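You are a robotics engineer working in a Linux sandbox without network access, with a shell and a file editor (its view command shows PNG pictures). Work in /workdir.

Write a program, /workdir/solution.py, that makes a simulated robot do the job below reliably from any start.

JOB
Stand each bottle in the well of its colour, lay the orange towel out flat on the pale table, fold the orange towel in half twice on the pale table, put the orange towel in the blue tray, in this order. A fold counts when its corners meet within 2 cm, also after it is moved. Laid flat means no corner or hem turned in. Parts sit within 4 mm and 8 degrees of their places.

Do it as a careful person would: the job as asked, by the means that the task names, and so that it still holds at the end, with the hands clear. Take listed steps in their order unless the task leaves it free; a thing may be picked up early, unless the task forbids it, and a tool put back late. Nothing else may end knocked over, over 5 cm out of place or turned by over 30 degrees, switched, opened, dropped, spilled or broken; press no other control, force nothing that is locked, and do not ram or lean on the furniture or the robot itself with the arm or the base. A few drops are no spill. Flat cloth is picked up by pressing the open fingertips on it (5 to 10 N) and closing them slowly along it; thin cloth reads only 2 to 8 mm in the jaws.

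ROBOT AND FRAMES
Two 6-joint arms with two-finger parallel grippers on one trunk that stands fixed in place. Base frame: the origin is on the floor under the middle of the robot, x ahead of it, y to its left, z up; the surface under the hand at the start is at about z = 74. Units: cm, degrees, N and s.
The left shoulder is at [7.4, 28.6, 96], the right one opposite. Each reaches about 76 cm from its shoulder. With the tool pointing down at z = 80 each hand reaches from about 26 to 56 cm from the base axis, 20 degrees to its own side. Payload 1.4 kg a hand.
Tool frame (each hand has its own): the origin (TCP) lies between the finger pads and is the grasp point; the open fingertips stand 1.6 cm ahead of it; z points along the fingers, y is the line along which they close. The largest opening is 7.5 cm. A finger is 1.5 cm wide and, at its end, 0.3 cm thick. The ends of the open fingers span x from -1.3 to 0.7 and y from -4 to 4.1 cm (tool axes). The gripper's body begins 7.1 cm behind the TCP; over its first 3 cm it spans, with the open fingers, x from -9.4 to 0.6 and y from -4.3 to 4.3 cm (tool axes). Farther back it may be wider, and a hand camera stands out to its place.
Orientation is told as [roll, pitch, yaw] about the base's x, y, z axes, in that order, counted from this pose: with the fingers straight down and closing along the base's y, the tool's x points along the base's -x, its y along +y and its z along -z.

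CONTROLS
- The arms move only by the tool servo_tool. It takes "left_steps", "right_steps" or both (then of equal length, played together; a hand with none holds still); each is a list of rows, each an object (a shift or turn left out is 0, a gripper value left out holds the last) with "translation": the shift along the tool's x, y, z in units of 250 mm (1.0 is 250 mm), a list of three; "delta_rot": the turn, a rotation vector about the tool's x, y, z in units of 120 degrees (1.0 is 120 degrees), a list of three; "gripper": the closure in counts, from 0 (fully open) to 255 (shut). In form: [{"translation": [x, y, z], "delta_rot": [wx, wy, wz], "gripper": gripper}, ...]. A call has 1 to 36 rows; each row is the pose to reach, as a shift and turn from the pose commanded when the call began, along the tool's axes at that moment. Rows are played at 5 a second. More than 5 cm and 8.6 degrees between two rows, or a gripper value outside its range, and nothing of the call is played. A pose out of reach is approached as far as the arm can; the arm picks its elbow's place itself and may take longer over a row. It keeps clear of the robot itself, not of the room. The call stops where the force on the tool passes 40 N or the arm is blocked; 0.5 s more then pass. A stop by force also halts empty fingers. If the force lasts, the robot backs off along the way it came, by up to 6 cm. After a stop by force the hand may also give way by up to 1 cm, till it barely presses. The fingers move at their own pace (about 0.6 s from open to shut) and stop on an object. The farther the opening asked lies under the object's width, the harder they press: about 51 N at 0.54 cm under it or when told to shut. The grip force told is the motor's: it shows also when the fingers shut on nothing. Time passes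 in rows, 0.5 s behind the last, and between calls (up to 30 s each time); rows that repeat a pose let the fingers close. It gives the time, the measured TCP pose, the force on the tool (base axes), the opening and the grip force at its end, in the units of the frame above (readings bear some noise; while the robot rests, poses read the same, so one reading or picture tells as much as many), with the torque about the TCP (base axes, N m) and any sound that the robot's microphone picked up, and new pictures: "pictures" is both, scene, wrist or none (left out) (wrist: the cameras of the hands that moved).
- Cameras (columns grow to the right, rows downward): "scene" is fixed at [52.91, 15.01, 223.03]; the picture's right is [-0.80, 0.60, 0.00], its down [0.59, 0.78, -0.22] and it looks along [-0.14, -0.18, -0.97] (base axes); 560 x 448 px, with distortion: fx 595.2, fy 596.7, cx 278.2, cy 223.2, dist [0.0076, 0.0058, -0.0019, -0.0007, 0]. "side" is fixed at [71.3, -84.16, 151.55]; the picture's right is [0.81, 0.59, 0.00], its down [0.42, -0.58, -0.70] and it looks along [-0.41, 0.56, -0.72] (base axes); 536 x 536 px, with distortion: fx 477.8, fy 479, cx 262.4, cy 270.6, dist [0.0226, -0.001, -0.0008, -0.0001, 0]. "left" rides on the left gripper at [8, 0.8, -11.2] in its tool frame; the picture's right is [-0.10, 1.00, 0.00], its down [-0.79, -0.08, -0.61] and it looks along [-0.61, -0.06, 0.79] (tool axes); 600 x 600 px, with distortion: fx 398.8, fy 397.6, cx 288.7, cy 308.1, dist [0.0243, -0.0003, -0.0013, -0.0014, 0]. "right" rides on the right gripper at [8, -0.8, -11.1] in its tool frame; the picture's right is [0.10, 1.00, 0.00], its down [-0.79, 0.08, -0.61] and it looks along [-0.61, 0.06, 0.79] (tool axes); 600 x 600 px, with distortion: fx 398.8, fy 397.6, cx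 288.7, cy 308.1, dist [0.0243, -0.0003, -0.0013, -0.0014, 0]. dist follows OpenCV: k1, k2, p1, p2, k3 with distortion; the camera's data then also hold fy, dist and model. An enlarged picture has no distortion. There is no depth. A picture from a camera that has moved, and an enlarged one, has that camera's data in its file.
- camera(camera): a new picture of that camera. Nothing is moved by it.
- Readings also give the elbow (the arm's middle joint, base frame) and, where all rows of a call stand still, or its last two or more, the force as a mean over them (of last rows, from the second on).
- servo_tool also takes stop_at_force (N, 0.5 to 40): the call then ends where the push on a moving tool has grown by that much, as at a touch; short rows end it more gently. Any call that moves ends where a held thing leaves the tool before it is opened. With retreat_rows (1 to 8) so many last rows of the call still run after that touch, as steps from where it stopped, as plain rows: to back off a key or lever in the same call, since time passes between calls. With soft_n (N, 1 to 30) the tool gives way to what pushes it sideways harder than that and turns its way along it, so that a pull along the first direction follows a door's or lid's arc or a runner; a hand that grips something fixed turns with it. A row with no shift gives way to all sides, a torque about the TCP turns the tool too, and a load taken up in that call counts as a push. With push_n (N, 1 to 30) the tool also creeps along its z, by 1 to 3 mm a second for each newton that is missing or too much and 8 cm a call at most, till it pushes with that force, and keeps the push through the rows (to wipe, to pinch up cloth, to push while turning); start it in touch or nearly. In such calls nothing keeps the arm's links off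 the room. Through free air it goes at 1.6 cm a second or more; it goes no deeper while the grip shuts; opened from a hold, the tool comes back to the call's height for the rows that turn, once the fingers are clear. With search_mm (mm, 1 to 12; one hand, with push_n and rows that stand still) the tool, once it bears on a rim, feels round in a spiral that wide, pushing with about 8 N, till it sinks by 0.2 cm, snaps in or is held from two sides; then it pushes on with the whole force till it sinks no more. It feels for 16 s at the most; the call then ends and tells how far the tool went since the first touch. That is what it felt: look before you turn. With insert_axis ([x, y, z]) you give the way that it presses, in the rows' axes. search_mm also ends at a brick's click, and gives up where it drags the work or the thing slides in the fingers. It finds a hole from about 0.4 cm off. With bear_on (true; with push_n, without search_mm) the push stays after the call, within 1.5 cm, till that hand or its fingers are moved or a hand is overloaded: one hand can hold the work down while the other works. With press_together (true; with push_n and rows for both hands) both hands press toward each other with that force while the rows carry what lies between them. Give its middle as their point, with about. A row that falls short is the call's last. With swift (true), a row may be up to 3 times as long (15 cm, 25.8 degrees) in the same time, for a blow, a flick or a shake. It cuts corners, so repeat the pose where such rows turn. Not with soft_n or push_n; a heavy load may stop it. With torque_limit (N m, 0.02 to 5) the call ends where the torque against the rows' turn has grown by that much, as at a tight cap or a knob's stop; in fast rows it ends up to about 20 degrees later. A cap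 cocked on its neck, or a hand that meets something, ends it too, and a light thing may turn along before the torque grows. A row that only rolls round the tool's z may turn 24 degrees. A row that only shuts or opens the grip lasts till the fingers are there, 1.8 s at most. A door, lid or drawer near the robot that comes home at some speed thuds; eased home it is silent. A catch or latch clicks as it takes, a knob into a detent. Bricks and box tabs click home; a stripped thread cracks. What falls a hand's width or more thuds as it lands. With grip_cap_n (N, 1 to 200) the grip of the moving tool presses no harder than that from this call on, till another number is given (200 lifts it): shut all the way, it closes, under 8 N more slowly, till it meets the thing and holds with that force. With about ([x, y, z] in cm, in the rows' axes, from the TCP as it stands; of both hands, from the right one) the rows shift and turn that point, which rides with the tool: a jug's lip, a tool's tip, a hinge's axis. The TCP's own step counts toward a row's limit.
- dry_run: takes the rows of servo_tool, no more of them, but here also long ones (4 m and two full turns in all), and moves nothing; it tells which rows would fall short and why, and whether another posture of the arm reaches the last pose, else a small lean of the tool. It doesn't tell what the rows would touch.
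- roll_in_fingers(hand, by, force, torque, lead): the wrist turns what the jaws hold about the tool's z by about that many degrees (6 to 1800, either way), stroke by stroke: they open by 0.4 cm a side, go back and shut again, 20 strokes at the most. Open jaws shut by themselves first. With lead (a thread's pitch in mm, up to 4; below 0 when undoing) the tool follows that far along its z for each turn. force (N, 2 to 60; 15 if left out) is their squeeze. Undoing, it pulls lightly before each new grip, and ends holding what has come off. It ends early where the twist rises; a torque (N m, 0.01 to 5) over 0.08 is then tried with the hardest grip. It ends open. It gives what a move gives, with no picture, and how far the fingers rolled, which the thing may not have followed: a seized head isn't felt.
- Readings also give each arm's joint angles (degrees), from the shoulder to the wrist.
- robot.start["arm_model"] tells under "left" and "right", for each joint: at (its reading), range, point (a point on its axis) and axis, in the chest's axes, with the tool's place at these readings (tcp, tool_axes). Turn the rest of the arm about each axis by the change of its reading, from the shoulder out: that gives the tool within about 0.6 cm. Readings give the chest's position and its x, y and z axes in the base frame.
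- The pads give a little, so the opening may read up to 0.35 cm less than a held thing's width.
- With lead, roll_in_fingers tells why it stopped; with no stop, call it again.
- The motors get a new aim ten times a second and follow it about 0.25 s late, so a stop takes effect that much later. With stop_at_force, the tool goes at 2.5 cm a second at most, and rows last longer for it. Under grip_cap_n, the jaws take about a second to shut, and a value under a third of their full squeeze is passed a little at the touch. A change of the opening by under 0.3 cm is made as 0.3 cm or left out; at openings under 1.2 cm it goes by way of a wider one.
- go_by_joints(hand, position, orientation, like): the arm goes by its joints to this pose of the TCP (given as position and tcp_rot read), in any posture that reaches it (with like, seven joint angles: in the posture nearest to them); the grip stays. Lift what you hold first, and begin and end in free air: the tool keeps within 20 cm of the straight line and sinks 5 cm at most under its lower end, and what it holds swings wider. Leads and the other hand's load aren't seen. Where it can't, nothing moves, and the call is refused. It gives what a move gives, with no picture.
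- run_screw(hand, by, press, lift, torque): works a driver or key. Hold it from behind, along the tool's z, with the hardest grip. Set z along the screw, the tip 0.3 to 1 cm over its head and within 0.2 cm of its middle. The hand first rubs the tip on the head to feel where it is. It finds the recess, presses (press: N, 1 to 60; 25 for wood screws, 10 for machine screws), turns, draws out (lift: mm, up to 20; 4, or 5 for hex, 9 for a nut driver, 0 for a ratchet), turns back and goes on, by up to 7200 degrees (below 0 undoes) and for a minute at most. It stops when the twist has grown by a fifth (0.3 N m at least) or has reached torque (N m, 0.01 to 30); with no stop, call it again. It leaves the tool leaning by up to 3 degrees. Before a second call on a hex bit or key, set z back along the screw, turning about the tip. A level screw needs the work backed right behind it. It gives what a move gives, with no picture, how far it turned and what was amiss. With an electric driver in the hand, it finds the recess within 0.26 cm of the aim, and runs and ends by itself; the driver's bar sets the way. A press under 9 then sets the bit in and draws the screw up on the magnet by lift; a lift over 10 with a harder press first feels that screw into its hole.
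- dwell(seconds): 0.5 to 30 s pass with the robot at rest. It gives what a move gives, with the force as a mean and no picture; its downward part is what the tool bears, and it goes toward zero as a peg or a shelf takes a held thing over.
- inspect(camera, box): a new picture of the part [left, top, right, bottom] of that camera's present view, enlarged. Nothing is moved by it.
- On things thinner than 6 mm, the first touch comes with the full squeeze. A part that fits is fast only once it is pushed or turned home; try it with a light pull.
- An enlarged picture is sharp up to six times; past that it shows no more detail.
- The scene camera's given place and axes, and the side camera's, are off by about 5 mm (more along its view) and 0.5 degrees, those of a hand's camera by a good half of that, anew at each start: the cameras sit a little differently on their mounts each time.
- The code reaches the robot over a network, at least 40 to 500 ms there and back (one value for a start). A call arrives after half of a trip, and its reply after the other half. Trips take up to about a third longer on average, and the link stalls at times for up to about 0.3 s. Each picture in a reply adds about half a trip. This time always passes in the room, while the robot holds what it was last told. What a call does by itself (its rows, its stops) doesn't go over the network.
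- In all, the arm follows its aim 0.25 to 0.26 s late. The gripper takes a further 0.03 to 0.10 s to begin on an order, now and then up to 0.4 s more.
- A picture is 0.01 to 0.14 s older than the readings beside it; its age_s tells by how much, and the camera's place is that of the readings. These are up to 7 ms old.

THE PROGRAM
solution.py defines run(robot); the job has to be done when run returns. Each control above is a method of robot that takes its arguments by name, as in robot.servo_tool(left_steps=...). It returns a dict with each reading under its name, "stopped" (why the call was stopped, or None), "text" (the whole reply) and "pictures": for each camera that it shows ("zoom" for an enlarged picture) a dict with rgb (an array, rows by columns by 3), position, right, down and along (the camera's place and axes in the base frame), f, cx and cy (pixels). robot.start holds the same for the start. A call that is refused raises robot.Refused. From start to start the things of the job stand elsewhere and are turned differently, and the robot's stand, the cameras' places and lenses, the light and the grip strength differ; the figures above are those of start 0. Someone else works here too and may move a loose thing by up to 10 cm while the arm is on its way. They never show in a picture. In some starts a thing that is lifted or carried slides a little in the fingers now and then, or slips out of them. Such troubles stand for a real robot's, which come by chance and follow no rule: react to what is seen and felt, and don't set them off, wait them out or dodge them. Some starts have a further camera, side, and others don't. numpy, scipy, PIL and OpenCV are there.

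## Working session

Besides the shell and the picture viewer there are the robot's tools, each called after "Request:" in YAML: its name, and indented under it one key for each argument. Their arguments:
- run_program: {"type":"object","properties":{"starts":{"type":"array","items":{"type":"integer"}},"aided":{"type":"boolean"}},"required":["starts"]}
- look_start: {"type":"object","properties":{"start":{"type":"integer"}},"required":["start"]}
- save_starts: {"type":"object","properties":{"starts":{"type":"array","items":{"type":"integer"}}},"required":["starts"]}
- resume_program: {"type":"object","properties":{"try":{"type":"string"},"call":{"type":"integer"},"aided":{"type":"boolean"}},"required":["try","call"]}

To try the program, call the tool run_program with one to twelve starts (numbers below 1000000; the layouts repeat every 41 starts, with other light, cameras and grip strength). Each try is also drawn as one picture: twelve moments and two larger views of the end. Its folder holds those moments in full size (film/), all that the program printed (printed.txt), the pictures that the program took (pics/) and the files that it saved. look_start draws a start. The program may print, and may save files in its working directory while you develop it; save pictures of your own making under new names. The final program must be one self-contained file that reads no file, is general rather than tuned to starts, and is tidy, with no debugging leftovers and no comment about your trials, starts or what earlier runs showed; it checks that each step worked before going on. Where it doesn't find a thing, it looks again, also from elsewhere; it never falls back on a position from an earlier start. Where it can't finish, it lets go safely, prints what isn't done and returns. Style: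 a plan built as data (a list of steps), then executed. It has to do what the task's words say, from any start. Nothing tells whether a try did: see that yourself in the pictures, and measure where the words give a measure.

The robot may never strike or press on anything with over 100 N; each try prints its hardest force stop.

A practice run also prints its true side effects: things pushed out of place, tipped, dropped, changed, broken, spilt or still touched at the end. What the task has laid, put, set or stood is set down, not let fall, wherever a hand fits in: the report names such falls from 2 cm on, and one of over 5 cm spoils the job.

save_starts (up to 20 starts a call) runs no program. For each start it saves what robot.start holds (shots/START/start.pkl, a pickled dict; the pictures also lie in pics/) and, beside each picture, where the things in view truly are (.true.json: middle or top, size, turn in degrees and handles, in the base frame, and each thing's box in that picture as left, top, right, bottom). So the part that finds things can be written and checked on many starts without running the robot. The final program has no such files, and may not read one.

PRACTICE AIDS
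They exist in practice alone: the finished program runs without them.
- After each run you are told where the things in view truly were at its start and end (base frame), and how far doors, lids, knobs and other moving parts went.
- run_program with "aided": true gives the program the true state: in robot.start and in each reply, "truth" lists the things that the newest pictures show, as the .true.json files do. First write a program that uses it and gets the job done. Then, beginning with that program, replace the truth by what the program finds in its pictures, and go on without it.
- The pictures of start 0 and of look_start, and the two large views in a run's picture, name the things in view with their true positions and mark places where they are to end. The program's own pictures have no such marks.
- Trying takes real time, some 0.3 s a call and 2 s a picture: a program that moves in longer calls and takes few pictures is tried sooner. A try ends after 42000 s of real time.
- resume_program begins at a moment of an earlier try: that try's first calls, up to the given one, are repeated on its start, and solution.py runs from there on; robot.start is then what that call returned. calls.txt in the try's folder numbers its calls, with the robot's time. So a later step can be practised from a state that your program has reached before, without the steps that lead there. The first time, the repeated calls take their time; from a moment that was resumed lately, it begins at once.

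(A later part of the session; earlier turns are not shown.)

Request:
run_program:
  starts: [20,23,24,25,26,27,28,29,19,18,0,21]
  aided: true

```text
start 20: the program ran to its end; ended at 454 s after 197 calls; force stops 0; side effects: towel tray was pushed out of place; drip towel is still touched; picture: runs/082_start20/film.png
truly, at the start (base frame, cm): white bottle holder middle [41.0, 15.8, 76.3], turned -105.0 degrees; green treatment bottle middle [31.8, 24.8, 78.9], turned -128.0 degrees; blue treatment bottle middle [31.4, 37.1, 78.9], turned 108.0 degrees; yellow treatment bottle middle [29.3, 10.1, 75.4], turned 173.0 degrees; purple treatment bottle middle [21.1, 29.8, 75.4], turned 79.0 degrees; red treatment bottle middle [31.9, 30.8, 78.9], turned -135.0 degrees; orange towel middle [39.6, -14.1, 76.1], its own corners [[49.0, -13.9, 74.3], [41.8, -4.0, 74.3], [35.1, -0.5, 74.5], [26.5, -21.8, 74.5]], 29% lying open; pale table top [50.0, -24.3, 74.0], turned 90.0 degrees; towel tray top [39.7, -42.5, 74.4], turned -90.0 degrees; small project board middle [34.4, 27.4, 74.4], turned -97.0 degrees; blue tray middle [39.7, -42.5, 75.7], turned -90.0 degrees
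truly, at the end (base frame, cm): white bottle holder middle [41.0, 15.8, 76.3], turned -105.0 degrees; green treatment bottle middle [31.8, 24.8, 78.9], turned -128.0 degrees; blue treatment bottle middle [31.4, 37.1, 78.9], turned 108.0 degrees; yellow treatment bottle middle [29.3, 10.1, 75.4], turned 173.0 degrees; purple treatment bottle middle [21.1, 29.8, 75.4], turned 79.0 degrees; red treatment bottle middle [31.9, 30.8, 78.9], turned -135.0 degrees; orange towel middle [58.9, -15.5, 75.5], its own corners [[55.3, -31.0, 76.9], [55.2, -4.9, 74.3], [69.6, -0.3, 74.4], [63.8, -29.0, 74.3]], 32% lying open; pale table top [50.0, -24.3, 74.0], turned 90.0 degrees; towel tray top [39.9, -48.5, 74.4], turned -90.0 degrees; blue tray middle [39.9, -48.5, 75.7], turned -90.0 degrees
lay the towel out flat: the towel's corners are out of reach
lay the towel out flat: stopped in row 19 (left hand): the arm was blocked; the commanded pose is now the measured one
lay the towel out flat: stopped in row 19 (left hand): the arm was blocked; the commanded pose is now the measured one
capped

start 23: the program ran to its end; ended at 411 s after 206 calls; force stops 0; side effects: towel tray was pushed out of place; picture: runs/082_start23/film.png
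truly, at the start (base frame, cm): white bottle holder middle [44.9, 12.0, 76.3], turned 101.0 degrees; green treatment bottle middle [24.0, 18.5, 75.4], turned 84.0 degrees; blue treatment bottle middle [34.3, 27.2, 78.9], turned 164.0 degrees; yellow treatment bottle middle [28.8, 11.3, 78.9], turned 88.0 degrees; purple treatment bottle middle [35.2, 13.5, 78.9], turned 137.0 degrees; red treatment bottle middle [23.3, 26.6, 75.4], turned -91.0 degrees; orange towel middle [47.0, -17.9, 76.4], its own corners [[56.3, -18.4, 74.3], [50.3, -8.3, 74.3], [41.7, -5.5, 76.6], [36.8, -27.6, 74.4]], 27% lying open; pale table top [55.0, -34.3, 74.0], turned 90.0 degrees; towel tray top [37.5, -57.2, 74.4], turned -109.0 degrees; small project board middle [37.8, 14.7, 74.4], turned -94.0 degrees; blue tray middle [37.5, -57.2, 75.7], turned -109.0 degrees
truly, at the end (base frame, cm): white bottle holder middle [44.9, 12.0, 76.3], turned 101.0 degrees; green treatment bottle middle [24.0, 18.5, 75.4], turned 84.0 degrees; blue treatment bottle middle [34.3, 27.2, 78.9], turned 164.0 degrees; yellow treatment bottle middle [28.8, 11.3, 78.9], turned 88.0 degrees; purple treatment bottle middle [35.2, 13.5, 78.9], turned 137.0 degrees; red treatment bottle middle [23.3, 26.6, 75.4], turned -91.0 degrees; orange towel middle [35.8, -27.3, 75.5], its own corners [[42.0, -40.1, 75.4], [39.1, -12.6, 76.2], [38.8, -12.1, 74.7], [42.2, -41.2, 74.7]], 28% lying open; pale table top [55.0, -34.3, 74.0], turned 90.0 degrees; towel tray top [32.0, -27.1, 74.4], turned -175.0 degrees; small project board middle [37.8, 14.7, 74.4], turned -94.0 degrees; blue tray middle [32.0, -27.1, 75.7], turned -175.0 degrees
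capped

start 24: the program ran to its end; ended at 391 s after 225 calls; force stops 0; side effects: towel tray was pushed out of place; picture: runs/082_start24/film.png
truly, at the start (base frame, cm): white bottle holder middle [45.7, 13.1, 76.3], turned 102.0 degrees; green treatment bottle middle [46.9, 30.3, 78.9], turned 97.0 degrees; blue treatment bottle middle [24.8, 24.9, 75.4], turned 87.0 degrees; yellow treatment bottle middle [35.4, 34.4, 78.9], turned -10.0 degrees; purple treatment bottle middle [34.8, 29.0, 78.9], turned -81.0 degrees; red treatment bottle middle [30.2, 18.9, 78.9], turned 81.0 degrees; orange towel middle [47.3, -17.3, 76.4], its own corners [[56.1, -16.3, 74.3], [48.5, -6.7, 74.3], [46.3, -6.0, 76.0], [36.9, -27.5, 74.4]], 25% lying open; pale table top [55.0, -29.2, 74.0], turned 90.0 degrees; towel tray top [44.3, -46.4, 74.4], turned -89.0 degrees; small project board middle [38.8, 22.9, 74.4], turned -93.0 degrees; blue tray middle [44.3, -46.4, 75.7], turned -89.0 degrees
truly, at the end (base frame, cm): white bottle holder middle [45.7, 13.1, 76.3], turned 102.0 degrees; green treatment bottle middle [46.9, 30.3, 78.9], turned 97.0 degrees; blue treatment bottle middle [24.8, 24.9, 75.4], turned 87.0 degrees; yellow treatment bottle middle [35.4, 34.4, 78.9], turned -10.0 degrees; purple treatment bottle middle [34.8, 29.0, 78.9], turned -81.0 degrees; red treatment bottle middle [30.2, 18.9, 78.9], turned 81.0 degrees; orange towel middle [34.4, -22.2, 75.6], its own corners [[41.2, -36.0, 75.3], [36.8, -7.5, 75.2], [36.5, -7.6, 74.7], [41.7, -36.1, 74.7]], 26% lying open; pale table top [55.0, -29.2, 74.0], turned 90.0 degrees; towel tray top [31.7, -22.9, 74.4], turned -174.0 degrees; small project board middle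 [38.8, 22.9, 74.4], turned -93.0 degrees
lay the towel out flat: the towel's corners are out of reach
capped

start 25: the program ran to its end; ended at 372 s after 196 calls; force stops 0; side effects: none; picture: runs/082_start25/film.png
truly, at the start (base frame, cm): white bottle holder middle [39.8, 26.2, 76.3], turned -88.0 degrees; green treatment bottle middle [30.5, 34.9, 78.9], turned -8.0 degrees; blue treatment bottle middle [21.0, 14.1, 75.4], turned -83.0 degrees; yellow treatment bottle middle [32.0, 15.0, 78.9], turned -72.0 degrees; purple treatment bottle middle [20.4, 27.3, 75.4], turned 93.0 degrees; red treatment bottle middle [30.0, 25.8, 78.9], turned 69.0 degrees; orange towel middle [33.2, -14.8, 76.2], its own corners [[42.5, -13.6, 74.3], [34.8, -4.2, 74.3], [26.6, -3.5, 77.4], [23.4, -24.1, 74.5]], 30% lying open; pale table top [50.0, -24.2, 74.0], turned 90.0 degrees; towel tray top [40.7, -44.9, 74.4], turned -103.0 degrees; small project board middle [34.8, 26.1, 74.4], turned -88.0 degrees; blue tray middle [40.7, -44.9, 75.7], turned -103.0 degrees
truly, at the end (base frame, cm): white bottle holder middle [39.8, 26.2, 76.3], turned -88.0 degrees; green treatment bottle middle [30.5, 34.9, 78.9], turned -8.0 degrees; blue treatment bottle middle [21.0, 14.1, 75.4], turned -83.0 degrees; yellow treatment bottle middle [32.0, 15.0, 78.9], turned -72.0 degrees; purple treatment bottle middle [20.4, 27.3, 75.4], turned 93.0 degrees; red treatment bottle middle [30.0, 25.8, 78.9], turned 69.0 degrees; orange towel middle [49.0, -9.5, 75.3], its own corners [[52.5, -23.5, 74.3], [53.2, 4.8, 74.3], [53.4, 4.5, 74.8], [53.4, -24.1, 74.5]], 25% lying open; pale table top [50.0, -24.2, 74.0], turned 90.0 degrees; towel tray top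 [40.7, -44.9, 74.4], turned -103.0 degrees; blue tray middle [40.7, -44.9, 75.7], turned -103.0 degrees; small project board middle [34.8, 26.1, 74.4], turned -88.0 degrees; folded teal t-shirt middle [32.9, -86.9, 76.9], turned -89.0 degrees
capped

start 26: the program ran to its end; ended at 589 s after 276 calls; force stops 0; side effects: none; picture: runs/082_start26/film.png
truly, at the start (base frame, cm): white bottle holder middle [38.1, 20.2, 76.3], turned -87.0 degrees; green treatment bottle middle [19.2, 27.8, 75.4], turned -87.0 degrees; blue treatment bottle middle [27.1, 30.1, 78.9], turned -87.0 degrees; yellow treatment bottle middle [31.0, 19.7, 78.9], turned -12.0 degrees; purple treatment bottle middle [29.5, 13.8, 78.9], turned 177.0 degrees; red treatment bottle middle [27.2, 8.6, 78.9], turned 5.0 degrees; orange towel middle [36.3, -28.0, 76.7], its own corners [[45.1, -30.3, 74.3], [40.6, -19.2, 74.3], [34.9, -14.8, 74.3], [25.7, -39.2, 74.7]], 28% lying open; pale table top [50.0, -34.2, 74.0], turned 90.0 degrees; towel tray top [33.5, -46.2, 74.4], turned -109.0 degrees; small project board middle [33.1, 20.0, 74.4], turned -87.0 degrees; blue tray middle [33.5, -46.2, 75.7], turned -109.0 degrees
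truly, at the end (base frame, cm): white bottle holder middle [38.1, 20.2, 76.3], turned -87.0 degrees; green treatment bottle middle [19.2, 27.8, 75.4], turned -87.0 degrees; blue treatment bottle middle [27.1, 30.1, 78.9], turned -87.0 degrees; yellow treatment bottle middle [31.0, 19.7, 78.9], turned -12.0 degrees; purple treatment bottle middle [29.5, 13.8, 78.9], turned 177.0 degrees; red treatment bottle middle [26.4, 10.0, 78.9], turned 4.0 degrees; orange towel middle [32.0, -13.0, 75.1], its own corners [[37.0, 1.3, 75.6], [37.3, -27.5, 74.9], [37.2, -27.6, 74.3], [36.1, 1.3, 74.6]], 28% lying open; pale table top [50.0, -34.2, 74.0], turned 90.0 degrees; towel tray top [32.7, -48.8, 74.4], turned -109.0 degrees; blue tray middle [32.7, -48.8, 75.7], turned -109.0 degrees; small project board middle [33.1, 20.0, 74.4], turned -87.0 degrees
lay the towel out flat: the hanging towel's end cannot be made out
lay the towel out flat: stopped in row 24 (left hand): the held thing left the tool; the commanded pose is now the measured one
capped

start 27: the program ran to its end; ended at 506 s after 219 calls; force stops 0; side effects: towel tray was pushed out of place; picture: runs/082_start27/film.png
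truly, at the start (base frame, cm): white bottle holder middle [44.4, 26.0, 76.3], turned -80.0 degrees; green treatment bottle middle [29.1, 31.2, 78.9], turned 153.0 degrees; blue treatment bottle middle [33.4, 50.6, 75.4], turned 0.0 degrees; yellow treatment bottle middle [31.9, 25.5, 78.9], turned 109.0 degrees; purple treatment bottle middle [23.8, 46.1, 75.4], turned 82.0 degrees; red treatment bottle middle [36.5, 35.4, 78.9], turned -89.0 degrees; orange towel middle [41.8, -8.2, 76.1], its own corners [[51.3, -9.9, 74.3], [45.9, 0.8, 74.3], [40.3, 4.2, 76.9], [29.7, -17.6, 74.4]], 29% lying open; pale table top [55.0, -19.2, 74.0], turned 90.0 degrees; towel tray top [37.2, -36.5, 74.4], turned -114.0 degrees; small project board middle [37.5, 32.0, 74.4], turned -90.0 degrees; blue tray middle [37.2, -36.5, 75.7], turned -114.0 degrees
truly, at the end (base frame, cm): white bottle holder middle [44.4, 26.0, 76.3], turned -80.0 degrees; green treatment bottle middle [29.1, 31.2, 78.9], turned 153.0 degrees; blue treatment bottle middle [33.4, 50.6, 75.4], turned 0.0 degrees; yellow treatment bottle middle [31.9, 25.5, 78.9], turned 109.0 degrees; purple treatment bottle middle [23.8, 46.1, 75.4], turned 82.0 degrees; red treatment bottle middle [36.5, 35.4, 78.9], turned -89.0 degrees; orange towel middle [49.0, -7.8, 75.1], its own corners [[50.5, -22.0, 74.3], [57.2, 5.6, 74.8], [56.6, 5.0, 75.1], [51.8, -23.8, 74.6]], 29% lying open; pale table top [55.0, -19.2, 74.0], turned 90.0 degrees; towel tray top [35.0, -41.5, 74.4], turned -113.0 degrees; blue tray middle [35.0, -41.5, 75.7], turned -113.0 degrees
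capped

start 28: the program ran to its end; ended at 666 s after 354 calls; force stops 0; side effects: towel tray was pushed out of place; picture: runs/082_start28/film.png
truly, at the start (base frame, cm): white bottle holder middle [45.5, 28.4, 76.3], turned -103.0 degrees; green treatment bottle middle [37.0, 8.6, 75.4], turned 179.0 degrees; blue treatment bottle middle [35.2, 26.3, 78.9], turned 70.0 degrees; yellow treatment bottle middle [24.1, 16.4, 75.5], turned 87.0 degrees; purple treatment bottle middle [23.9, 28.3, 75.4], turned 91.0 degrees; red treatment bottle middle [36.8, 17.4, 78.9], turned 18.0 degrees; orange towel middle [45.8, -17.1, 76.2], its own corners [[54.7, -17.6, 74.3], [48.7, -6.8, 74.3], [40.3, -5.8, 78.7], [35.6, -28.4, 74.3]], 29% lying open; pale table top [55.0, -29.2, 74.0], turned 90.0 degrees; towel tray top [35.6, -43.0, 74.4], turned -82.0 degrees; small project board middle [37.8, 25.6, 74.4], turned -91.0 degrees; blue tray middle [35.6, -43.0, 75.7], turned -82.0 degrees
truly, at the end (base frame, cm): white bottle holder middle [45.5, 28.4, 76.3], turned -103.0 degrees; green treatment bottle middle [37.0, 8.6, 75.4], turned 179.0 degrees; blue treatment bottle middle [35.2, 26.3, 78.9], turned 70.0 degrees; yellow treatment bottle middle [24.1, 16.4, 75.5], turned 87.0 degrees; purple treatment bottle middle [23.9, 28.3, 75.4], turned 91.0 degrees; red treatment bottle middle [36.8, 17.4, 78.9], turned 18.0 degrees; orange towel middle [32.3, -24.2, 75.6], its own corners [[39.3, -37.9, 74.7], [35.1, -9.3, 74.8], [34.9, -9.5, 75.4], [39.8, -37.9, 75.3]], 27% lying open; pale table top [55.0, -29.2, 74.0], turned 90.0 degrees; towel tray top [28.9, -25.1, 74.4], turned -170.0 degrees; small project board middle [37.8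, 25.6, 74.4], turned -91.0 degrees; blue tray middle [28.9, -25.1, 75.7], turned -170.0 degrees
lay the towel out flat: the towel's corners are out of reach
capped

start 29: the program ran to its end; ended at 383 s after 201 calls; force stops 0; side effects: towel tray was pushed out of place; picture: runs/082_start29/film.png
truly, at the start (base frame, cm): white bottle holder middle [39.5, 19.3, 76.3], turned -97.0 degrees; green treatment bottle middle [33.9, 37.0, 78.9], turned 67.0 degrees; blue treatment bottle middle [32.0, 42.4, 78.9], turned -90.0 degrees; yellow treatment bottle middle [23.2, 22.7, 75.4], turned -89.0 degrees; purple treatment bottle middle [36.6, 44.2, 78.9], turned -72.0 degrees; red treatment bottle middle [52.7, 34.8, 75.5], turned 86.0 degrees; orange towel middle [41.2, -3.8, 76.1], its own corners [[50.6, -5.4, 74.3], [44.8, 4.8, 74.3], [39.5, 6.7, 78.4], [28.2, -11.7, 74.5]], 30% lying open; pale table top [55.0, -19.2, 74.0], turned 90.0 degrees; towel tray top [37.3, -38.7, 74.4], turned -84.0 degrees; small project board middle [37.5, 32.0, 74.4], turned -90.0 degrees; blue tray middle [37.3, -38.7, 75.7], turned -84.0 degrees
truly, at the end (base frame, cm): white bottle holder middle [39.5, 19.3, 76.3], turned -97.0 degrees; green treatment bottle middle [33.9, 37.0, 78.9], turned 67.0 degrees; blue treatment bottle middle [32.0, 42.4, 78.9], turned -90.0 degrees; yellow treatment bottle middle [23.2, 22.7, 75.4], turned -89.0 degrees; purple treatment bottle middle [36.6, 44.2, 78.9], turned -72.0 degrees; red treatment bottle middle [52.7, 34.8, 75.5], turned 86.0 degrees; orange towel middle [33.2, -11.4, 75.2], its own corners [[38.2, -25.1, 74.9], [37.1, 3.3, 75.0], [37.0, 2.9, 74.3], [37.1, -25.8, 74.3]], 27%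 lying open; pale table top [55.0, -19.2, 74.0], turned 90.0 degrees; towel tray top [37.8, -44.5, 74.4], turned -84.0 degrees; blue tray middle [37.8, -44.5, 75.7], turned -84.0 degrees; small project board middle [37.5, 32.0, 74.4], turned -90.0 degrees; folded teal t-shirt middle [37.9, -81.9, 76.9], turned -89.0 degrees; folded teal t-shirt middle [39.6, -81.4, 74.9], turned -91.0 degrees
capped

start 19: the program ran to its end; ended at 484 s after 292 calls; force stops 1, the hardest at 47 N; side effects: towel tray was pushed out of place; picture: runs/082_start19/film.png
truly, at the start (base frame, cm): white bottle holder middle [39.9, 35.4, 76.3], turned 110.0 degrees; green treatment bottle middle [32.4, 27.6, 78.9], turned -84.0 degrees; blue treatment bottle middle [28.0, 43.0, 78.9], turned -161.0 degrees; yellow treatment bottle middle [33.0, 22.4, 78.9], turned -84.0 degrees; purple treatment bottle middle [31.9, 32.7, 78.9], turned -84.0 degrees; red treatment bottle middle [31.3, 37.9, 78.9], turned -84.0 degrees; orange towel middle [39.2, -9.4, 76.1], its own corners [[48.6, -11.6, 74.3], [43.7, -1.0, 74.3], [37.3, 3.9, 76.0], [25.1, -16.6, 74.5]], 31% lying open; pale table top [55.0, -19.2, 74.0], turned 90.0 degrees; towel tray top [43.2, -41.8, 74.4], turned -107.0 degrees; small project board middle [37.3, 33.3, 74.4], turned -84.0 degrees; blue tray middle [43.2, -41.8, 75.7], turned -107.0 degrees
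truly, at the end (base frame, cm): white bottle holder middle [39.9, 35.4, 76.3], turned 110.0 degrees; green treatment bottle middle [32.4, 27.6, 78.9], turned -84.0 degrees; blue treatment bottle middle [28.0, 43.0, 78.9], turned -161.0 degrees; yellow treatment bottle middle [33.0, 22.4, 78.9], turned -84.0 degrees; purple treatment bottle middle [31.9, 32.7, 78.9], turned -84.0 degrees; red treatment bottle middle [31.3, 37.9, 78.9], turned -84.0 degrees; orange towel middle [29.9, -10.0, 75.6], its own corners [[34.9, -23.3, 74.7], [33.7, 5.0, 75.1], [33.7, 3.9, 74.7], [33.6, -24.3, 74.7]], 28% lying open; pale table top [55.0, -19.2, 74.0], turned 90.0 degrees; towel tray top [26.5, -10.1, 74.4], turned -179.0 degrees; small project board middle [37.3, 33.3, 74.4], turned -84.0 degrees; folded teal t-shirt middle [37.9, -81.9, 76.9], turned -89.0 degrees; folded teal t-shirt middle [39.6, -81.4, 74.9], turned -91.0 degrees; blue tray middle [26.5, -10.1, 75.7], turned -179.0 degrees
capped

start 18: the program ran to its end; ended at 742 s after 304 calls; force stops 0; side effects: none; picture: runs/082_start18/film.png
truly, at the start (base frame, cm): white bottle holder middle [35.8, 23.0, 76.3], turned 87.0 degrees; green treatment bottle middle [19.3, 13.7, 75.4], turned 92.0 degrees; blue treatment bottle middle [22.1, 35.2, 75.4], turned 6.0 degrees; yellow treatment bottle middle [27.0, 4.9, 78.9], turned -140.0 degrees; purple treatment bottle middle [26.7, 24.6, 78.9], turned 30.0 degrees; red treatment bottle middle [28.4, 10.5, 78.9], turned 60.0 degrees; orange towel middle [40.0, -17.4, 76.2], its own corners [[49.5, -16.5, 74.3], [41.9, -6.8, 74.3], [33.6, -4.4, 74.3], [30.3, -27.2, 74.4]], 31% lying open; pale table top [50.0, -34.2, 74.0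], turned 90.0 degrees; towel tray top [40.9, -53.8, 74.4], turned -99.0 degrees; small project board middle [32.7, 17.7, 74.4], turned -88.0 degrees; blue tray middle [40.9, -53.8, 75.7], turned -99.0 degrees
truly, at the end (base frame, cm): white bottle holder middle [35.8, 23.0, 76.3], turned 87.0 degrees; green treatment bottle middle [19.3, 13.7, 75.4], turned 92.0 degrees; blue treatment bottle middle [22.1, 35.2, 75.4], turned 6.0 degrees; yellow treatment bottle middle [26.9, 5.1, 78.9], turned -141.0 degrees; purple treatment bottle middle [26.7, 24.6, 78.9], turned 30.0 degrees; red treatment bottle middle [28.4, 10.5, 78.9], turned 60.0 degrees; orange towel middle [33.7, -16.4, 75.4], its own corners [[39.4, -29.7, 75.4], [37.7, -1.1, 75.2], [39.7, -2.7, 74.4], [38.4, -29.5, 74.3]], 27% lying open; pale table top [50.0, -34.2, 74.0], turned 90.0 degrees; towel tray top [40.9, -53.8, 74.4], turned -99.0 degrees
capped

start 0: the program ran to its end; ended at 519 s after 214 calls; force stops 0; side effects: none; picture: runs/082_start0/film.png
truly, at the start (base frame, cm): white bottle holder middle [39.1, 22.4, 76.3], turned -88.0 degrees; green treatment bottle middle [20.4, 13.5, 75.4], turned 95.0 degrees; blue treatment bottle middle [32.5, 32.6, 78.9], turned 27.0 degrees; yellow treatment bottle middle [28.9, 11.7, 78.9], turned -88.0 degrees; purple treatment bottle middle [28.6, 22.1, 78.9], turned -88.0 degrees; red treatment bottle middle [20.2, 16.4, 75.4], turned -82.0 degrees; orange towel middle [33.4, -22.4, 76.4], its own corners [[42.5, -24.1, 74.3], [39.5, -13.2, 74.3], [32.8, -9.0, 74.3], [20.2, -30.2, 74.5]], 28% lying open; pale table top [50.0, -29.2, 74.0], turned 90.0 degrees; towel tray top [32.7, -45.9, 74.4], turned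 -67.0 degrees; small project board middle [34.1, 22.2, 74.4], turned -88.0 degrees; blue tray middle [32.7, -45.9, 75.7], turned -67.0 degrees
truly, at the end (base frame, cm): white bottle holder middle [39.1, 22.4, 76.3], turned -88.0 degrees; green treatment bottle middle [20.4, 13.5, 75.4], turned 95.0 degrees; blue treatment bottle middle [32.5, 32.6, 78.9], turned 27.0 degrees; yellow treatment bottle middle [31.7, 7.5, 75.4], turned 86.0 degrees; purple treatment bottle middle [28.6, 22.1, 78.9], turned -88.0 degrees; red treatment bottle middle [20.2, 16.4, 75.4], turned -82.0 degrees; orange towel middle [47.0, -9.9, 74.6], its own corners [[59.3, -22.3, 77.2], [55.9, 6.0, 76.4], [24.9, 2.5, 74.3], [29.4, -26.1, 74.3]], 74% lying open; pale table top [50.0, -29.2, 74.0], turned 90.0 degrees; towel tray top [32.7, -45.9, 74.4], turned -67.0 degrees; blue tray middle [32.7, -45.9, 75.7], turned -67.0 degrees; small project board middle [34.1, 22.3, 74.4], turned -88.0 degrees
lay the towel out flat: no tip of the towel is in reach
lay the towel out flat: a pinch missed the cloth, or a layer of it
capped

start 21: the program ran to its end; ended at 516 s after 272 calls; force stops 0; side effects: towel tray was pushed out of place; picture: runs/082_start21/film.png
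truly, at the start (base frame, cm): white bottle holder middle [41.9, 33.9, 76.3], turned -77.0 degrees; green treatment bottle middle [22.6, 25.5, 75.4], turned -90.0 degrees; blue treatment bottle middle [40.1, 8.4, 75.4], turned -177.0 degrees; yellow treatment bottle middle [28.6, 7.5, 75.5], turned 178.0 degrees; purple treatment bottle middle [34.3, 29.0, 78.9], turned 178.0 degrees; red treatment bottle middle [23.2, 28.5, 75.4], turned -87.0 degrees; orange towel middle [36.3, -16.3, 76.1], its own corners [[46.0, -18.7, 74.3], [41.2, -8.0, 74.3], [35.1, -2.6, 74.3], [22.8, -23.5, 74.4]], 32% lying open; pale table top [55.0, -29.2, 74.0], turned 90.0 degrees; towel tray top [35.7, -43.8, 74.4], turned -78.0 degrees; small project board middle [38.0, 25.3, 74.4], turned -88.0 degrees; blue tray middle [35.7, -43.8, 75.7], turned -78.0 degrees
truly, at the end (base frame, cm): white bottle holder middle [41.9, 33.9, 76.3], turned -77.0 degrees; green treatment bottle middle [22.6, 25.5, 75.4], turned -90.0 degrees; blue treatment bottle middle [40.1, 8.4, 75.4], turned -177.0 degrees; yellow treatment bottle middle [28.6, 7.5, 75.5], turned 178.0 degrees; purple treatment bottle middle [34.3, 29.0, 78.9], turned 178.0 degrees; red treatment bottle middle [23.2, 28.5, 75.4], turned -87.0 degrees; orange towel middle [50.4, -15.9, 75.2], its own corners [[55.3, -29.8, 74.3], [54.5, -1.9, 74.3], [55.3, -1.6, 74.9], [56.1, -30.5, 74.7]], 26% lying open; pale table top [55.0, -29.2, 74.0], turned 90.0 degrees; towel tray top [37.2, -48.9, 74.4], turned -78.0 degrees; small project board middle [38.0, 25.3, 74.4], turned -88.0 degrees; blue tray middle [37.2, -48.9, 75.7], turned -78.0 degrees
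capped
```

```bash
cd /workdir && cat > dev/c1.py <<'E'
#!/usr/bin/env python3
# c1.py RUNNO: one line per carry cycle
import sys,os,glob,re,ast,numpy as np
src=open('/workdir/dev/u1.py').read();exec(src[:src.index('for d in sorted')])
rows=[]
for d in sorted(sum((glob.glob(f'/workdir/runs/{r}*') for r in sys.argv[1:]),[])):
    L=open(d+'/log.txt').read().split('\n');T=truths(d);num=lambda l:int(l[1:l.index(' ')])
    starts=[i for i,l in enumerate(L) if ' CYCLE ' in l];ends=[i for i,l in enumerate(L) if 'CYCLED' in l]
    for a,b in zip(starts,ends):
        seg=L[a:b+1];n0,n1=num(L[a]),num(L[b]);v=L[a].split()[3]
        dr=[l for l in seg if 'dragged' in l]
        if not dr: continue
        t0=[t for n,t in T if n<=n0][-1];t1=[t for n,t in T if n<=n1][-1]
        s0,o=state(t0);s1,_=state(t1,o)
        D=np.array([[float(x) for x in m.split(',')] for m in re.findall(r'array\(\[([^\]]+)\]',dr[0])]);jaws=dr[0][dr[0].rindex('['):]
        ph=''
        for l in seg:
            if 'PHASE' in l and o is not None:
                tag=l.split()[3];c,tips,lean=ast.literal_eval('('+l[l.index(tag)+len(tag):].strip().replace('] [','],[')+')');c=np.array(c).reshape(4,3)
                ph+=' %s'%tag[:2]+''.join('%s'%((c[e[1]]-c[e[0]])*[1,s,1]) for e,s in zip(o,(1,-1)))+'z%.1f %.1f'%(c[o[0][0],2]-tips[0][2],c[o[1][0],2]-tips[1][2])
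        rows.append((v,'V%s %s/%s n%d x%.0f>%.0f%s dragx %.1f %.1f z %.1f %.1f jaw %s %s\n     %s -> %s'%(v,os.path.basename(d)[:3],d.split('start')[1],n0,t0['centre'][0],t1['centre'][0],'T' if 'TRAY' in L[a] else '',*D[:,0],*D[:,2],jaws,'MISS' if any('TROUBLE' in l for l in seg) else '',s0,s1)+('\n    '+ph if os.environ.get('P') else '')))
for v,r in sorted(rows,key=lambda r:r[0]): print(r)
E
python3 dev/c1.py 082 | cut -c1-220
```

```text
V0 082/18 n260 x33>49 dragx -0.3 -0.6 z -1.1 -1.5 jaw [1.38, 1.44] 
     L[ 0.5  0.6][ 0.5  0.6] 0.8 R[ 0.8 -0.6][ 0.8 -0.6] 1.0  -> L[ 0.3  0.8][ 0.3  0.8] 0.9 R[ 0.7 -0.6][ 0.7 -0.6] 0.9 
V0 082/19 n146 x32>48 dragx -0.8 -0.7 z -1.3 -0.9 jaw [0.92, 0.94] 
     L[-0.4  1.2][ 0.2  1.2] 1.3 R[ 0.3 -0.7][ 1.0 -0.5] 1.1  -> L[-0.1  1.2][ 0.3  1.0] 1.2 R[ 0.1 -0.3][ 1.2  0.1] 1.2 
V0 082/19 n234 x32>48 dragx -0.5 -0.4 z -1.4 -1.0 jaw [1.33, 0.95] 
     L[-3.2  0.8][ 0.0  0.0] 3.3 R[-1.2  1.0][ 0.2  1.0] 1.6  -> L[-1.8  0.7][ 0.0  0.0] 1.9 R[-1.3  1.3][-0.1  1.2] 1.8 
V0 082/21 n174 x52>33 dragx 1.5 -0.1 z -0.9 -1.0 jaw [1.3, 1.4] 
     L[ 0.1 -0.1][ 0.0  0.0] 0.1 R[ 0.1 -0.8][ 0.0  0.0] 0.8  -> L[-0.1 -0.1][ 0.0  0.0] 0.1 R[ 0.2  0.2][ 0.2  0.2] 0.3 
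V0 082/21 n228 x50>34 dragx 0.9 -0.5 z -0.8 -1.4 jaw [1.27, 1.35] 
     L[ 0.9 -0.2][ 0.9 -0.2] 0.9 R[ 0.2  0.0][ 0.2  0.0] 0.2  -> L[ 0.4 -0.5][ 0.0  0.0] 0.6 R[ 0.8  0.4][ 0.8  0.4] 0.9 
V0 082/24 n200 x52>34T dragx 1.9 0.2 z -0.6 -1.2 jaw [0.95, 1.5] 
     L[-0.9  0.3][-0.5  0.9] 1.1 R[-0.2 -0.1][ 0.0  0.0] 0.2  -> L[ 0.3  0.1][ 0.7  0.3] 0.7 R[-0.5 -0.2][ 0.7 -0.7] 1.3 
V0 082/25 n174 x33>49 dragx -0.8 -1.0 z -1.0 -1.3 jaw [0.9, 0.93] 
     L[-0.2 -0.0][-0.2  0.5] 0.5 R[ 0.3 -0.1][ 0.4 -0.1] 0.4  -> L[ 0.2 -0.3][-0.2  0.5] 0.9 R[ 0.9  0.6][ 1.1  0.4] 1.2 
V0 082/27 n197 x33>49 dragx 0.1 -0.9 z -1.1 -1.1 jaw [1.44, 1.17] 
     L[ 0.2 -0.7][ 0.0  0.0] 0.7 R[ 0.7  1.2][ 0.7  1.2] 1.4  -> L[-0.4 -0.7][ 0.0  0.0] 0.8 R[ 1.7  1.5][ 1.7  1.5] 2.2 
V0 082/28 n225 x49>32 dragx 1.1 -0.1 z -1.1 -0.9 jaw [1.37, 1.3] 
     L[ 0.0  0.2][ 0.0  0.2] 0.2 R[ 0.3 -0.3][ 1.3 -0.7] 1.4  -> L[ 0.2 -0.3][ 0.0  0.0] 0.4 R[ 0.7  0.2][ 0.7  0.2] 0.7 
V0 082/28 n296 x33>49 dragx -0.4 -0.1 z -1.1 -1.3 jaw [1.39, 1.56] 
     L[-0.1 -0.2][ 0.0  0.0] 0.2 R[ 1.2 -1.7][ 1.4 -0.7] 2.1  -> L[-0.3 -0.1][ 0.0  0.0] 0.3 R[ 0.5 -0.3][ 0.5 -0.3] 0.6 
V1 082/18 n282 x49>34 dragx 0.7 -0.2 z -1.2 -1.5 jaw [1.23, 1.35] 
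     L[ 0.3  0.8][ 0.3  0.8] 0.9 R[ 0.7 -0.6][ 0.7 -0.6] 0.9  -> L[-1.9  1.7][ 0.0  0.0] 2.6 R[ 1.0  0.2][ 1.0  0.2] 1.0 
V1 082/19 n168 x48>32 dragx -0.3 0.1 z -1.0 -1.1 jaw [0.88, 0.85] 
     L[-0.1  1.2][ 0.3  1.0] 1.2 R[ 0.1 -0.3][ 1.2  0.1] 1.2  -> L[ 0.6  1.1][ 1.1  0.8] 1.4 R[ 0.5 -1.0][ 1.3  0.1] 1.4 
V1 082/19 n268 x48>30T dragx -0.3 0.1 z -1.8 -1.0 jaw [1.15, 0.88] 
     L[-1.8  0.7][ 0.0  0.0] 1.9 R[-1.3  1.3][-0.1  1.2] 1.8  -> L[ 0.0  1.1][ 0.8  0.6] 1.1 R[-1.3  1.0][ 0.3  1.3] 1.6 
V1 082/21 n196 x33>50 dragx -0.1 -0.5 z -0.7 -1.0 jaw [1.25, 1.25] 
     L[-0.1 -0.1][ 0.0  0.0] 0.1 R[ 0.2  0.2][ 0.2  0.2] 0.3  -> L[ 0.9 -0.2][ 0.9 -0.2] 0.9 R[ 0.2  0.0][ 0.2  0.0] 0.2 
V1 082/21 n250 x34>50 dragx -0.1 -0.1 z -1.2 -1.2 jaw [1.43, 1.33] 
     L[ 0.4 -0.5][ 0.0  0.0] 0.6 R[ 0.8  0.4][ 0.8  0.4] 0.9  -> L[ 0.8  0.3][ 0.8  0.3] 0.9 R[ 0.8  0.7][ 0.8  0.7] 1.1 
V1 082/26 n210 x47>31 dragx 0.7 -0.0 z -1.2 -1.5 jaw [0.86, 1.55] 
     L[-0.0  0.2][-0.0  0.2] 0.2 R[-0.3  0.2][ 0.0  0.0] 0.4  -> L[ 0.8 -0.2][ 0.8 -0.2] 0.8 R[-0.2 -0.0][ 0.0  0.0] 0.2 
V1 082/28 n247 x32>49 dragx -0.4 -0.4 z -1.4 -1.4 jaw [1.49, 0.91] 
     L[ 0.2 -0.3][ 0.0  0.0] 0.4 R[ 0.7  0.2][ 0.7  0.2] 0.7  -> L[ 0.2 -0.4][ 0.0  0.0] 0.5 R[ 0.8 -0.6][ 1.2 -0.6] 1.3 
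V1 082/28 n330 x49>32T dragx 0.5 -0.0 z -1.4 -1.5 jaw [1.39, 1.44] 
     L[-0.3 -0.1][ 0.0  0.0] 0.3 R[ 0.5 -0.3][ 0.5 -0.3] 0.6  -> L[-0.2 -0.1][ 0.0  0.0] 0.3 R[ 0.5  0.1][ 0.5  0.1] 0.5 
V1 082/29 n134 x49>33 dragx 0.7 0.1 z -1.2 -1.5 jaw [0.81, 1.5] 
     L[-0.9  0.7][ 0.0  0.0] 1.1 R[ 0.1 -1.0][ 0.0  0.0] 1.0  -> L[-0.9  0.0][ 0.0  0.0] 0.9 R[ 0.6 -0.8][ 0.0  0.0] 1.0 
V2 082/19 n190 x32>48 dragx -0.4 -0.3 z -1.4 -1.0 jaw [1.01, 0.88] 
     L[ 0.6  1.1][ 1.1  0.8] 1.4 R[ 0.5 -1.0][ 1.3  0.1] 1.4  -> L[ 1.3  0.9][ 2.1  0.7] 2.2 R[ 0.5 -1.2][ 0.7 -0.2] 1.3 
V2 082/26 n232 x31>48 dragx -0.0 -0.3 z -1.2 -1.3 jaw [0.89, 1.51] 
     L[ 0.8 -0.2][ 0.8 -0.2] 0.8 R[-0.2 -0.0][ 0.0  0.0] 0.2  -> L[ 0.9  1.0][ 0.9  1.0] 1.3 R[ 0.1 -0.3][ 0.0  0.0] 0.3 
V2 082/29 n156 x33>50 dragx 0.5 -0.5 z -1.1 -1.1 jaw [0.94, 0.85] 
     L[-0.9  0.0][ 0.0  0.0] 0.9 R[ 0.6 -0.8][ 0.0  0.0] 1.0  -> L[-0.5  0.5][ 0.1  0.4] 0.7 R[ 0.4 -0.9][ 0.0  0.0] 1.0 
V3 082/18 n238 x49>33 dragx 0.4 0.1 z -2.0 -1.9 jaw [0.9, 0.81] 
     L[-0.1  0.8][-0.1  0.8] 0.8 R[ 0.2 -1.5][ 0.0  0.0] 1.5  -> L[ 0.5  0.6][ 0.5  0.6] 0.8 R[ 0.8 -0.6][ 0.8 -0.6] 1.0 
V3 082/19 n124 x47>32 dragx -0.1 -0.3 z -1.7 -1.8 jaw [0.86, 0.85] 
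     L[-1.0  0.8][ 0.0  0.0] 1.3 R[-0.6 -1.2][ 0.0  0.0] 1.3  -> L[-0.4  1.2][ 0.2  1.2] 1.3 R[ 0.3 -0.7][ 1.0 -0.5] 1.1 
V3 082/19 n212 x48>32 dragx -0.1 0.3 z -2.0 -1.9 jaw [0.85, 1.4] 
     L[ 1.3  0.9][ 2.1  0.7] 2.2 R[ 0.5 -1.2][ 0.7 -0.2] 1.3  -> L[-3.2  0.8][ 0.0  0.0] 3.3 R[ 1.2 -1.0][ 1.4 -0.1] 1.6 
V3 082/23 n181 x53>36T dragx 1.6 1.0 z -1.5 -1.8 jaw [0.82, 0.85] 
     L[-0.4  0.1][ 0.0  0.0] 0.4 R[ 0.0 -0.5][ 0.0  0.0] 0.5  -> L[ 0.3 -0.5][ 0.0  0.0] 0.6 R[-0.1 -1.1][ 0.0  0.0] 1.1 
V3 082/25 n151 x49>33 dragx -0.1 0.2 z -1.6 -1.7 jaw [0.9, 0.84] 
     L[-0.4  0.4][ 0.0  0.0] 0.6 R[ 0.2 -0.4][ 0.0  0.0] 0.4  -> L[-0.2 -0.0][-0.2  0.5] 0.5 R[ 0.3 -0.1][ 0.4 -0.1] 0.4 
V3 082/26 n254 x48>32 dragx 0.5 0.3 z -1.8 -2.0 jaw [0.86, 1.73] 
     L[ 0.9  1.0][ 0.9  1.0] 1.3 R[ 0.1 -0.3][ 0.0  0.0] 0.3  -> L[ 0.9  0.0][ 0.9  0.0] 0.9 R[ 0.1 -0.1][ 0.0  0.0] 0.1 
V3 082/27 n175 x50>33 dragx 0.6 -0.1 z -1.7 -2.2 jaw [0.86, 1.64] 
     L[ 0.7 -0.8][ 0.0  0.0] 1.1 R[-0.3  0.4][-0.3  0.4] 0.5  -> L[ 0.2 -0.7][ 0.0  0.0] 0.7 R[ 0.7  1.2][ 0.7  1.2] 1.4 
V3 082/28 n274 x49>33 dragx 0.1 0.6 z -2.1 -2.0 jaw [1.56, 0.79] 
     L[ 0.2 -0.4][ 0.0  0.0] 0.5 R[ 0.8 -0.6][ 1.2 -0.6] 1.3  -> L[-0.1 -0.2][ 0.0  0.0] 0.2 R[ 1.2 -1.7][ 1.4 -0.7] 2.1 
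V3 082/29 n178 x50>33 dragx 0.8 1.0 z -1.4 -1.9 jaw [0.86, 1.47] 
     L[-0.5  0.5][ 0.1  0.4] 0.7 R[ 0.4 -0.9][ 0.0  0.0] 1.0  -> L[ 0.1  0.4][ 0.3  0.2] 0.4 R[ 1.1 -0.7][ 1.1 -0.7] 1.3 
```

```bash
cd /workdir && P=1 python3 dev/c1.py 082 | grep -A2 "18 n282\|19 n212\|27 n197\|28 n274\|19 n190\|21 n174\|28 n225\|24 n200" | cut -c1-250; for s in 18 19 21 23 24 25 26 27 28 29; do echo == $s; grep -B3 "CYCLED" runs/082_start$s/log.txt | grep TOWEL | sed 's/.*sides//' | cut -c1-70; done; grep -h ELBOW runs/082_*/log.txt | cut -c1-400
```

```text
V0 082/21 n174 x52>33 dragx 1.5 -0.1 z -0.9 -1.0 jaw [1.3, 1.4] 
     L[ 0.1 -0.1][ 0.0  0.0] 0.1 R[ 0.1 -0.8][ 0.0  0.0] 0.8  -> L[-0.1 -0.1][ 0.0  0.0] 0.1 R[ 0.2  0.2][ 0.2  0.2] 0.3 
     li[ 0.2  0.0  1.0][ 0.6  0.5  1.5]z-1.1 -0.8 ov[ 0.3  0.0  1.0][ 0.4  0.7  1.6]z-1.1 -1.1 la[ 0.4  0.1  1.0][ 0.7  0.4  1.6]z-1.7 -0.8 fr[-0.1 -0.1  0.6][ 0.2  0.2  0.6]z-13.7 -13.6
--
V0 082/24 n200 x52>34T dragx 1.9 0.2 z -0.6 -1.2 jaw [0.95, 1.5] 
     L[-0.9  0.3][-0.5  0.9] 1.1 R[-0.2 -0.1][ 0.0  0.0] 0.2  -> L[ 0.3  0.1][ 0.7  0.3] 0.7 R[-0.5 -0.2][ 0.7 -0.7] 1.3 
     li[ 0.3 -0.5  1.4][ 0.0 -0.4  1.6]z-0.8 -0.6 ov[ 0.2 -0.3  1.3][-0.3 -0.1  1.7]z-1.0 -0.8 la[ 0.8 -0.5  1.3][-0.2 -0.3  1.6]z-1.3 -0.5 fr[ 0.3  0.1  0.5][-0.5 -0.1  0.6]z-13.4 -13.3
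--
V0 082/27 n197 x33>49 dragx 0.1 -0.9 z -1.1 -1.1 jaw [1.44, 1.17] 
     L[ 0.2 -0.7][ 0.0  0.0] 0.7 R[ 0.7  1.2][ 0.7  1.2] 1.4  -> L[-0.4 -0.7][ 0.0  0.0] 0.8 R[ 1.7  1.5][ 1.7  1.5] 2.2 
     li[ 1.0 -2.3  1.8][ 0.7  1.0  1.2]z-1.3 0.0 ov[ 0.2 -2.3  2.7][ 0.6  1.0  1.4]z-0.8 -0.0 la[ 0.9 -2.9  3.0][ 0.7  1.0  1.3]z-1.5 -0.0 fr[-0.6 -0.6  0.3][ 1.3  1.8  0.3]z-13.3 -13.9
V0 082/28 n225 x49>32 dragx 1.1 -0.1 z -1.1 -0.9 jaw [1.37, 1.3] 
     L[ 0.0  0.2][ 0.0  0.2] 0.2 R[ 0.3 -0.3][ 1.3 -0.7] 1.4  -> L[ 0.2 -0.3][ 0.0  0.0] 0.4 R[ 0.7  0.2][ 0.7  0.2] 0.7 
     li[ 0.6  0.1  0.7][ 0.8 -0.3  0.1]z-0.5 -0.3 ov[ 0.6  0.1  0.6][ 0.9 -0.3  0.1]z-0.5 -0.2 la[ 0.6  0.1  0.6][ 0.8 -0.4  0.1]z-1.0 -0.2 fr[ 0.2 -0.3  0.5][ 0.7  0.1  0.4]z-13.3 -13.7
--
V1 082/18 n282 x49>34 dragx 0.7 -0.2 z -1.2 -1.5 jaw [1.23, 1.35] 
     L[ 0.3  0.8][ 0.3  0.8] 0.9 R[ 0.7 -0.6][ 0.7 -0.6] 0.9  -> L[-1.9  1.7][ 0.0  0.0] 2.6 R[ 1.0  0.2][ 1.0  0.2] 1.0 
     li[-0.9  0.2  3.1][ 0.9  0.2  1.6]z-2.8 -0.1 ov[ 1.0  0.6  9.4][ 1.0  0.2  1.6]z-9.4 -0.2 la[-2.6  1.1  1.7][ 1.0  0.2  1.6]z-2.3 -0.3 fr[-2.0  1.6  0.8][ 1.0  0.2  1.1]z-13.4 -13.3
--
V2 082/19 n190 x32>48 dragx -0.4 -0.3 z -1.4 -1.0 jaw [1.01, 0.88] 
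     L[ 0.6  1.1][ 1.1  0.8] 1.4 R[ 0.5 -1.0][ 1.3  0.1] 1.4  -> L[ 1.3  0.9][ 2.1  0.7] 2.2 R[ 0.5 -1.2][ 0.7 -0.2] 1.3 
     li[ 0.8  0.3  1.6][ 1.3 -0.5  0.1]z-1.8 -0.6 ov[ 1.0  0.5  2.0][ 1.0 -0.3  0.4]z-2.3 -0.9 la[ 0.9  0.0  0.9][ 1.0 -0.4  0.3]z-1.2 -1.1 fr[ 1.3  0.9  0.3][ 0.5 -1.2  0.5]z-13.6 -13.6
--
V3 082/19 n212 x48>32 dragx -0.1 0.3 z -2.0 -1.9 jaw [0.85, 1.4] 
     L[ 1.3  0.9][ 2.1  0.7] 2.2 R[ 0.5 -1.2][ 0.7 -0.2] 1.3  -> L[-3.2  0.8][ 0.0  0.0] 3.3 R[ 1.2 -1.0][ 1.4 -0.1] 1.6 
     li[-0.2 -0.4  3.1][ 1.5 -0.7  0.6]z-2.5 -0.3 ov[ 0.1 -0.8  9.9][ 1.1 -0.4  0.9]z-9.5 -0.9 la[-3.5 -0.2  2.8][ 1.6 -0.6  0.7]z-2.2 -0.4 fr[-3.2  0.9  0.6][ 1.2 -1.0  0.0]z-13.4 -13.6
--
V3 082/28 n274 x49>33 dragx 0.1 0.6 z -2.1 -2.0 jaw [1.56, 0.79] 
     L[ 0.2 -0.4][ 0.0  0.0] 0.5 R[ 0.8 -0.6][ 1.2 -0.6] 1.3  -> L[-0.1 -0.2][ 0.0  0.0] 0.2 R[ 1.2 -1.7][ 1.4 -0.7] 2.1 
     li[ 0.3 -0.4  0.3][ 0.9 -0.5 -0.2]z-0.2 -0.1 ov[ 0.1 -0.2  0.6][ 0.6 -0.2  0.1]z-0.2 -0.4 la[ 0.4 -0.4  0.3][ 1.2 -0.9 -0.6]z0.1 0.4 fr[-0.1 -0.2  0.6][ 1.0 -1.8  0.5]z-13.5 -13.8
== 18
 [28.28 11.3  28.55 11.39] ragged 1.42 flaws [1.4, 0.3, 35.6, 0.7, 0.9
 [27.89 11.82 28.66 11.84] ragged 1.24 flaws [0.5, 0.1, 40.3, 0.9, 0.8
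 [28.   11.57 26.67 11.74] ragged 1.54 flaws [3.6, 2.9, 42.1, 6.0, 3.5
== 19
 [28.65 10.32 29.37 11.15] ragged 1.61 flaws [1.4, 0.8, 0.2, 0.8]
 [28.58 10.62 29.06 11.06] ragged 0.96 flaws [2.6, 0.5, 0.7, 1.0]
 [28.83 10.64 28.96 11.06] ragged 1.29 flaws [2.1, 1.0, 0.5, 1.0]
 [28.55 11.1  29.25 12.37] ragged 1.23 flaws [0.9, 0.4, 0.2, 0.6]
 [28.45 11.1  28.56 11.71] ragged 1.11 flaws [1.9, 0.4, 4.5, 0.9]
 [28.27 10.91 29.19 10.84] ragged 1.56 flaws [1.2, 0.3, 4.1, 0.5]
 [28.49 10.88 29.07 10.71] ragged 1.91 flaws [1.7, 0.3, 2.2, 0.9]
== 21
 [28.45 11.38 28.74 11.04] ragged 1.07 flaws [0.4, 0.3, 1.2, 0.9]
 [28.3  11.4  28.53 10.16] ragged 1.29 flaws [0.4, 0.6, 15.8, 15.4, 1.
 [28.3  11.4  28.53 10.16] ragged 1.29 flaws [0.5, 0.6, 15.9, 15.4, 2.
 [28.3  11.4  28.53 10.16] ragged 1.29 flaws [0.4, 0.6, 15.9, 15.4, 2.
 [28.49 11.87 28.95 11.06] ragged 1.19 flaws [0.3, 0.3, 1.6, 2.1]
 [27.63 11.89 28.54 10.93] ragged 1.32 flaws [0.2, 0.4, 3.4, 4.4]
== 23
 [29.57 11.6  28.92 11.87] ragged 0.64 flaws [0.1, 0.8, 1.5, 1.9]
 [29.44 11.63 29.12 11.88] ragged 0.63 flaws [0.1, 0.8, 1.4, 2.3]
 [29.57 11.6  28.93 11.89] ragged 0.63 flaws [0.1, 0.8, 1.5, 1.8]
 [29.57 11.6  28.92 11.87] ragged 0.64 flaws [0.1, 0.8, 1.6, 2.0]
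 [29.58 11.6  28.93 11.89] ragged 0.63 flaws [0.1, 0.9, 1.4, 1.9]
 [29.57 11.6  28.91 11.87] ragged 0.64 flaws [0.1, 0.8, 1.5, 1.8]
 [27.04 12.13 28.53 11.49] ragged 2.21 flaws [0.4, 29.8, 15.9, 0.4, 2.
== 24
 [29.4  10.85 30.11 11.1 ] ragged 1.05 flaws [0.8, 3.1, 1.0, 0.7]
 [29.31 10.85 30.22 11.12] ragged 1.1 flaws [0.5, 3.3, 1.0, 0.4]
 [29.41 10.87 30.17 11.12] ragged 1.06 flaws [0.6, 3.4, 0.9, 0.3]
 [29.4  10.86 30.13 11.08] ragged 1.06 flaws [0.6, 3.7, 0.9, 0.8]
 [29.27 10.87 30.27 11.1 ] ragged 1.13 flaws [0.5, 3.1, 1.7, 0.5]
 [29.42 10.84 30.14 11.08] ragged 1.06 flaws [0.7, 4.0, 0.6, 0.7]
 [28.43 10.64 29.13 10.61] ragged 1.2 flaws [1.8, 2.9, 1.4, 0.4]
== 25
 [28.77 10.28 29.64  9.24] ragged 1.81 flaws [2.2, 1.0, 4.1, 5.8]
 [28.03 10.34 29.34  8.73] ragged 1.84 flaws [1.9, 1.4, 0.9, 11.2]
== 26
 [28.36 12.09 28.01 10.64] ragged 1.19 flaws [0.1, 1.2, 2.7, 3.1]
 [28.18 12.14 29.25 11.29] ragged 1.36 flaws [0.1, 1.0, 0.4, 2.8]
 [27.59 12.15 28.35 11.11] ragged 1.87 flaws [0.1, 0.3, 3.7, 1.1]
== 27
 [27.88 12.21 29.4  11.09] ragged 1.57 flaws [2.7, 0.7, 14.5, 29.5, 0.
 [27.7  12.79 29.43 11.55] ragged 1.39 flaws [1.1, 0.3, 1.3, 0.2]
== 28
 [29.42 10.83 29.53 10.72] ragged 0.89 flaws [1.3, 1.0, 1.7, 1.4]
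 [29.59 10.84 29.39 10.8 ] ragged 0.88 flaws [0.9, 1.0, 1.8, 0.9]
 [29.16 10.83 28.5  11.01] ragged 0.76 flaws [0.4, 1.2, 30.3, 0.7, 2.1
 [29.37 10.34 28.86 11.01] ragged 0.86 flaws [0.5, 2.2, 1.6, 3.4]
 [29.23 10.48 28.7  11.13] ragged 0.87 flaws [0.4, 2.7, 0.4, 3.0]
 [28.37 10.11 28.76 11.87] ragged 1.74 flaws [0.2, 2.5, 331.2, 5.1, 19
 [27.87 10.35 28.94 12.24] ragged 1.34 flaws [1.0, 1.3, 35.7, 2.5, 2.9
 [28.19 10.43 28.77 12.47] ragged 1.42 flaws [2.0, 3.0, 28.2, 4.0, 1.3
== 29
 [28.71 11.28 28.42 10.32] ragged 1.83 flaws [0.5, 3.8, 1.4, 0.6]
 [28.6  11.38 29.31 10.65] ragged 2.17 flaws [0.6, 2.5, 0.2, 2.0]
 [27.73 11.52 28.2  10.6 ] ragged 2.73 flaws [0.7, 12.9, 0.7, 1.3]
[291 484s] ELBOW [7.1, 47.2, 0.0, 47.3, 87.0, 89.3, 6.9] [47.81 24.86 93.88]
[292 484s] ELBOW [7.1, 47.2, 0.0, 47.3, 87.0, 89.3, 6.9] [47.81 24.86 93.88] 1
[205 411s] ELBOW [5.4, 47.0, 0.0, 48.4, 84.9, 91.9, 6.8] [47.71 25.24 93.54]
[206 411s] ELBOW [5.4, 47.0, 0.0, 48.4, 84.9, 91.9, 6.8] [47.71 25.24 93.54] ip_width: 5.47
[224 391s] ELBOW [3.7, 48.5, 0.0, 46.6, 86.9, 88.5, 6.0] [47.69 25.12 93.69]
[225 391s] ELBOW [3.7, 48.5, 0.0, 46.6, 86.9, 88.5, 6.0] [47.69 25.12 93.69] rip_width: 5.53
[353 666s] ELBOW [6.7, 47.1, 0.0, 46.6, 84.7, 89.9, 4.6] [47.65 25.09 93.8 ]
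[354 666s] ELBOW [6.7, 47.1, 0.0, 46.6, 84.7, 89.9, 4.6] [47.65 25.09 93.8 ] ip_width: 5.47
```

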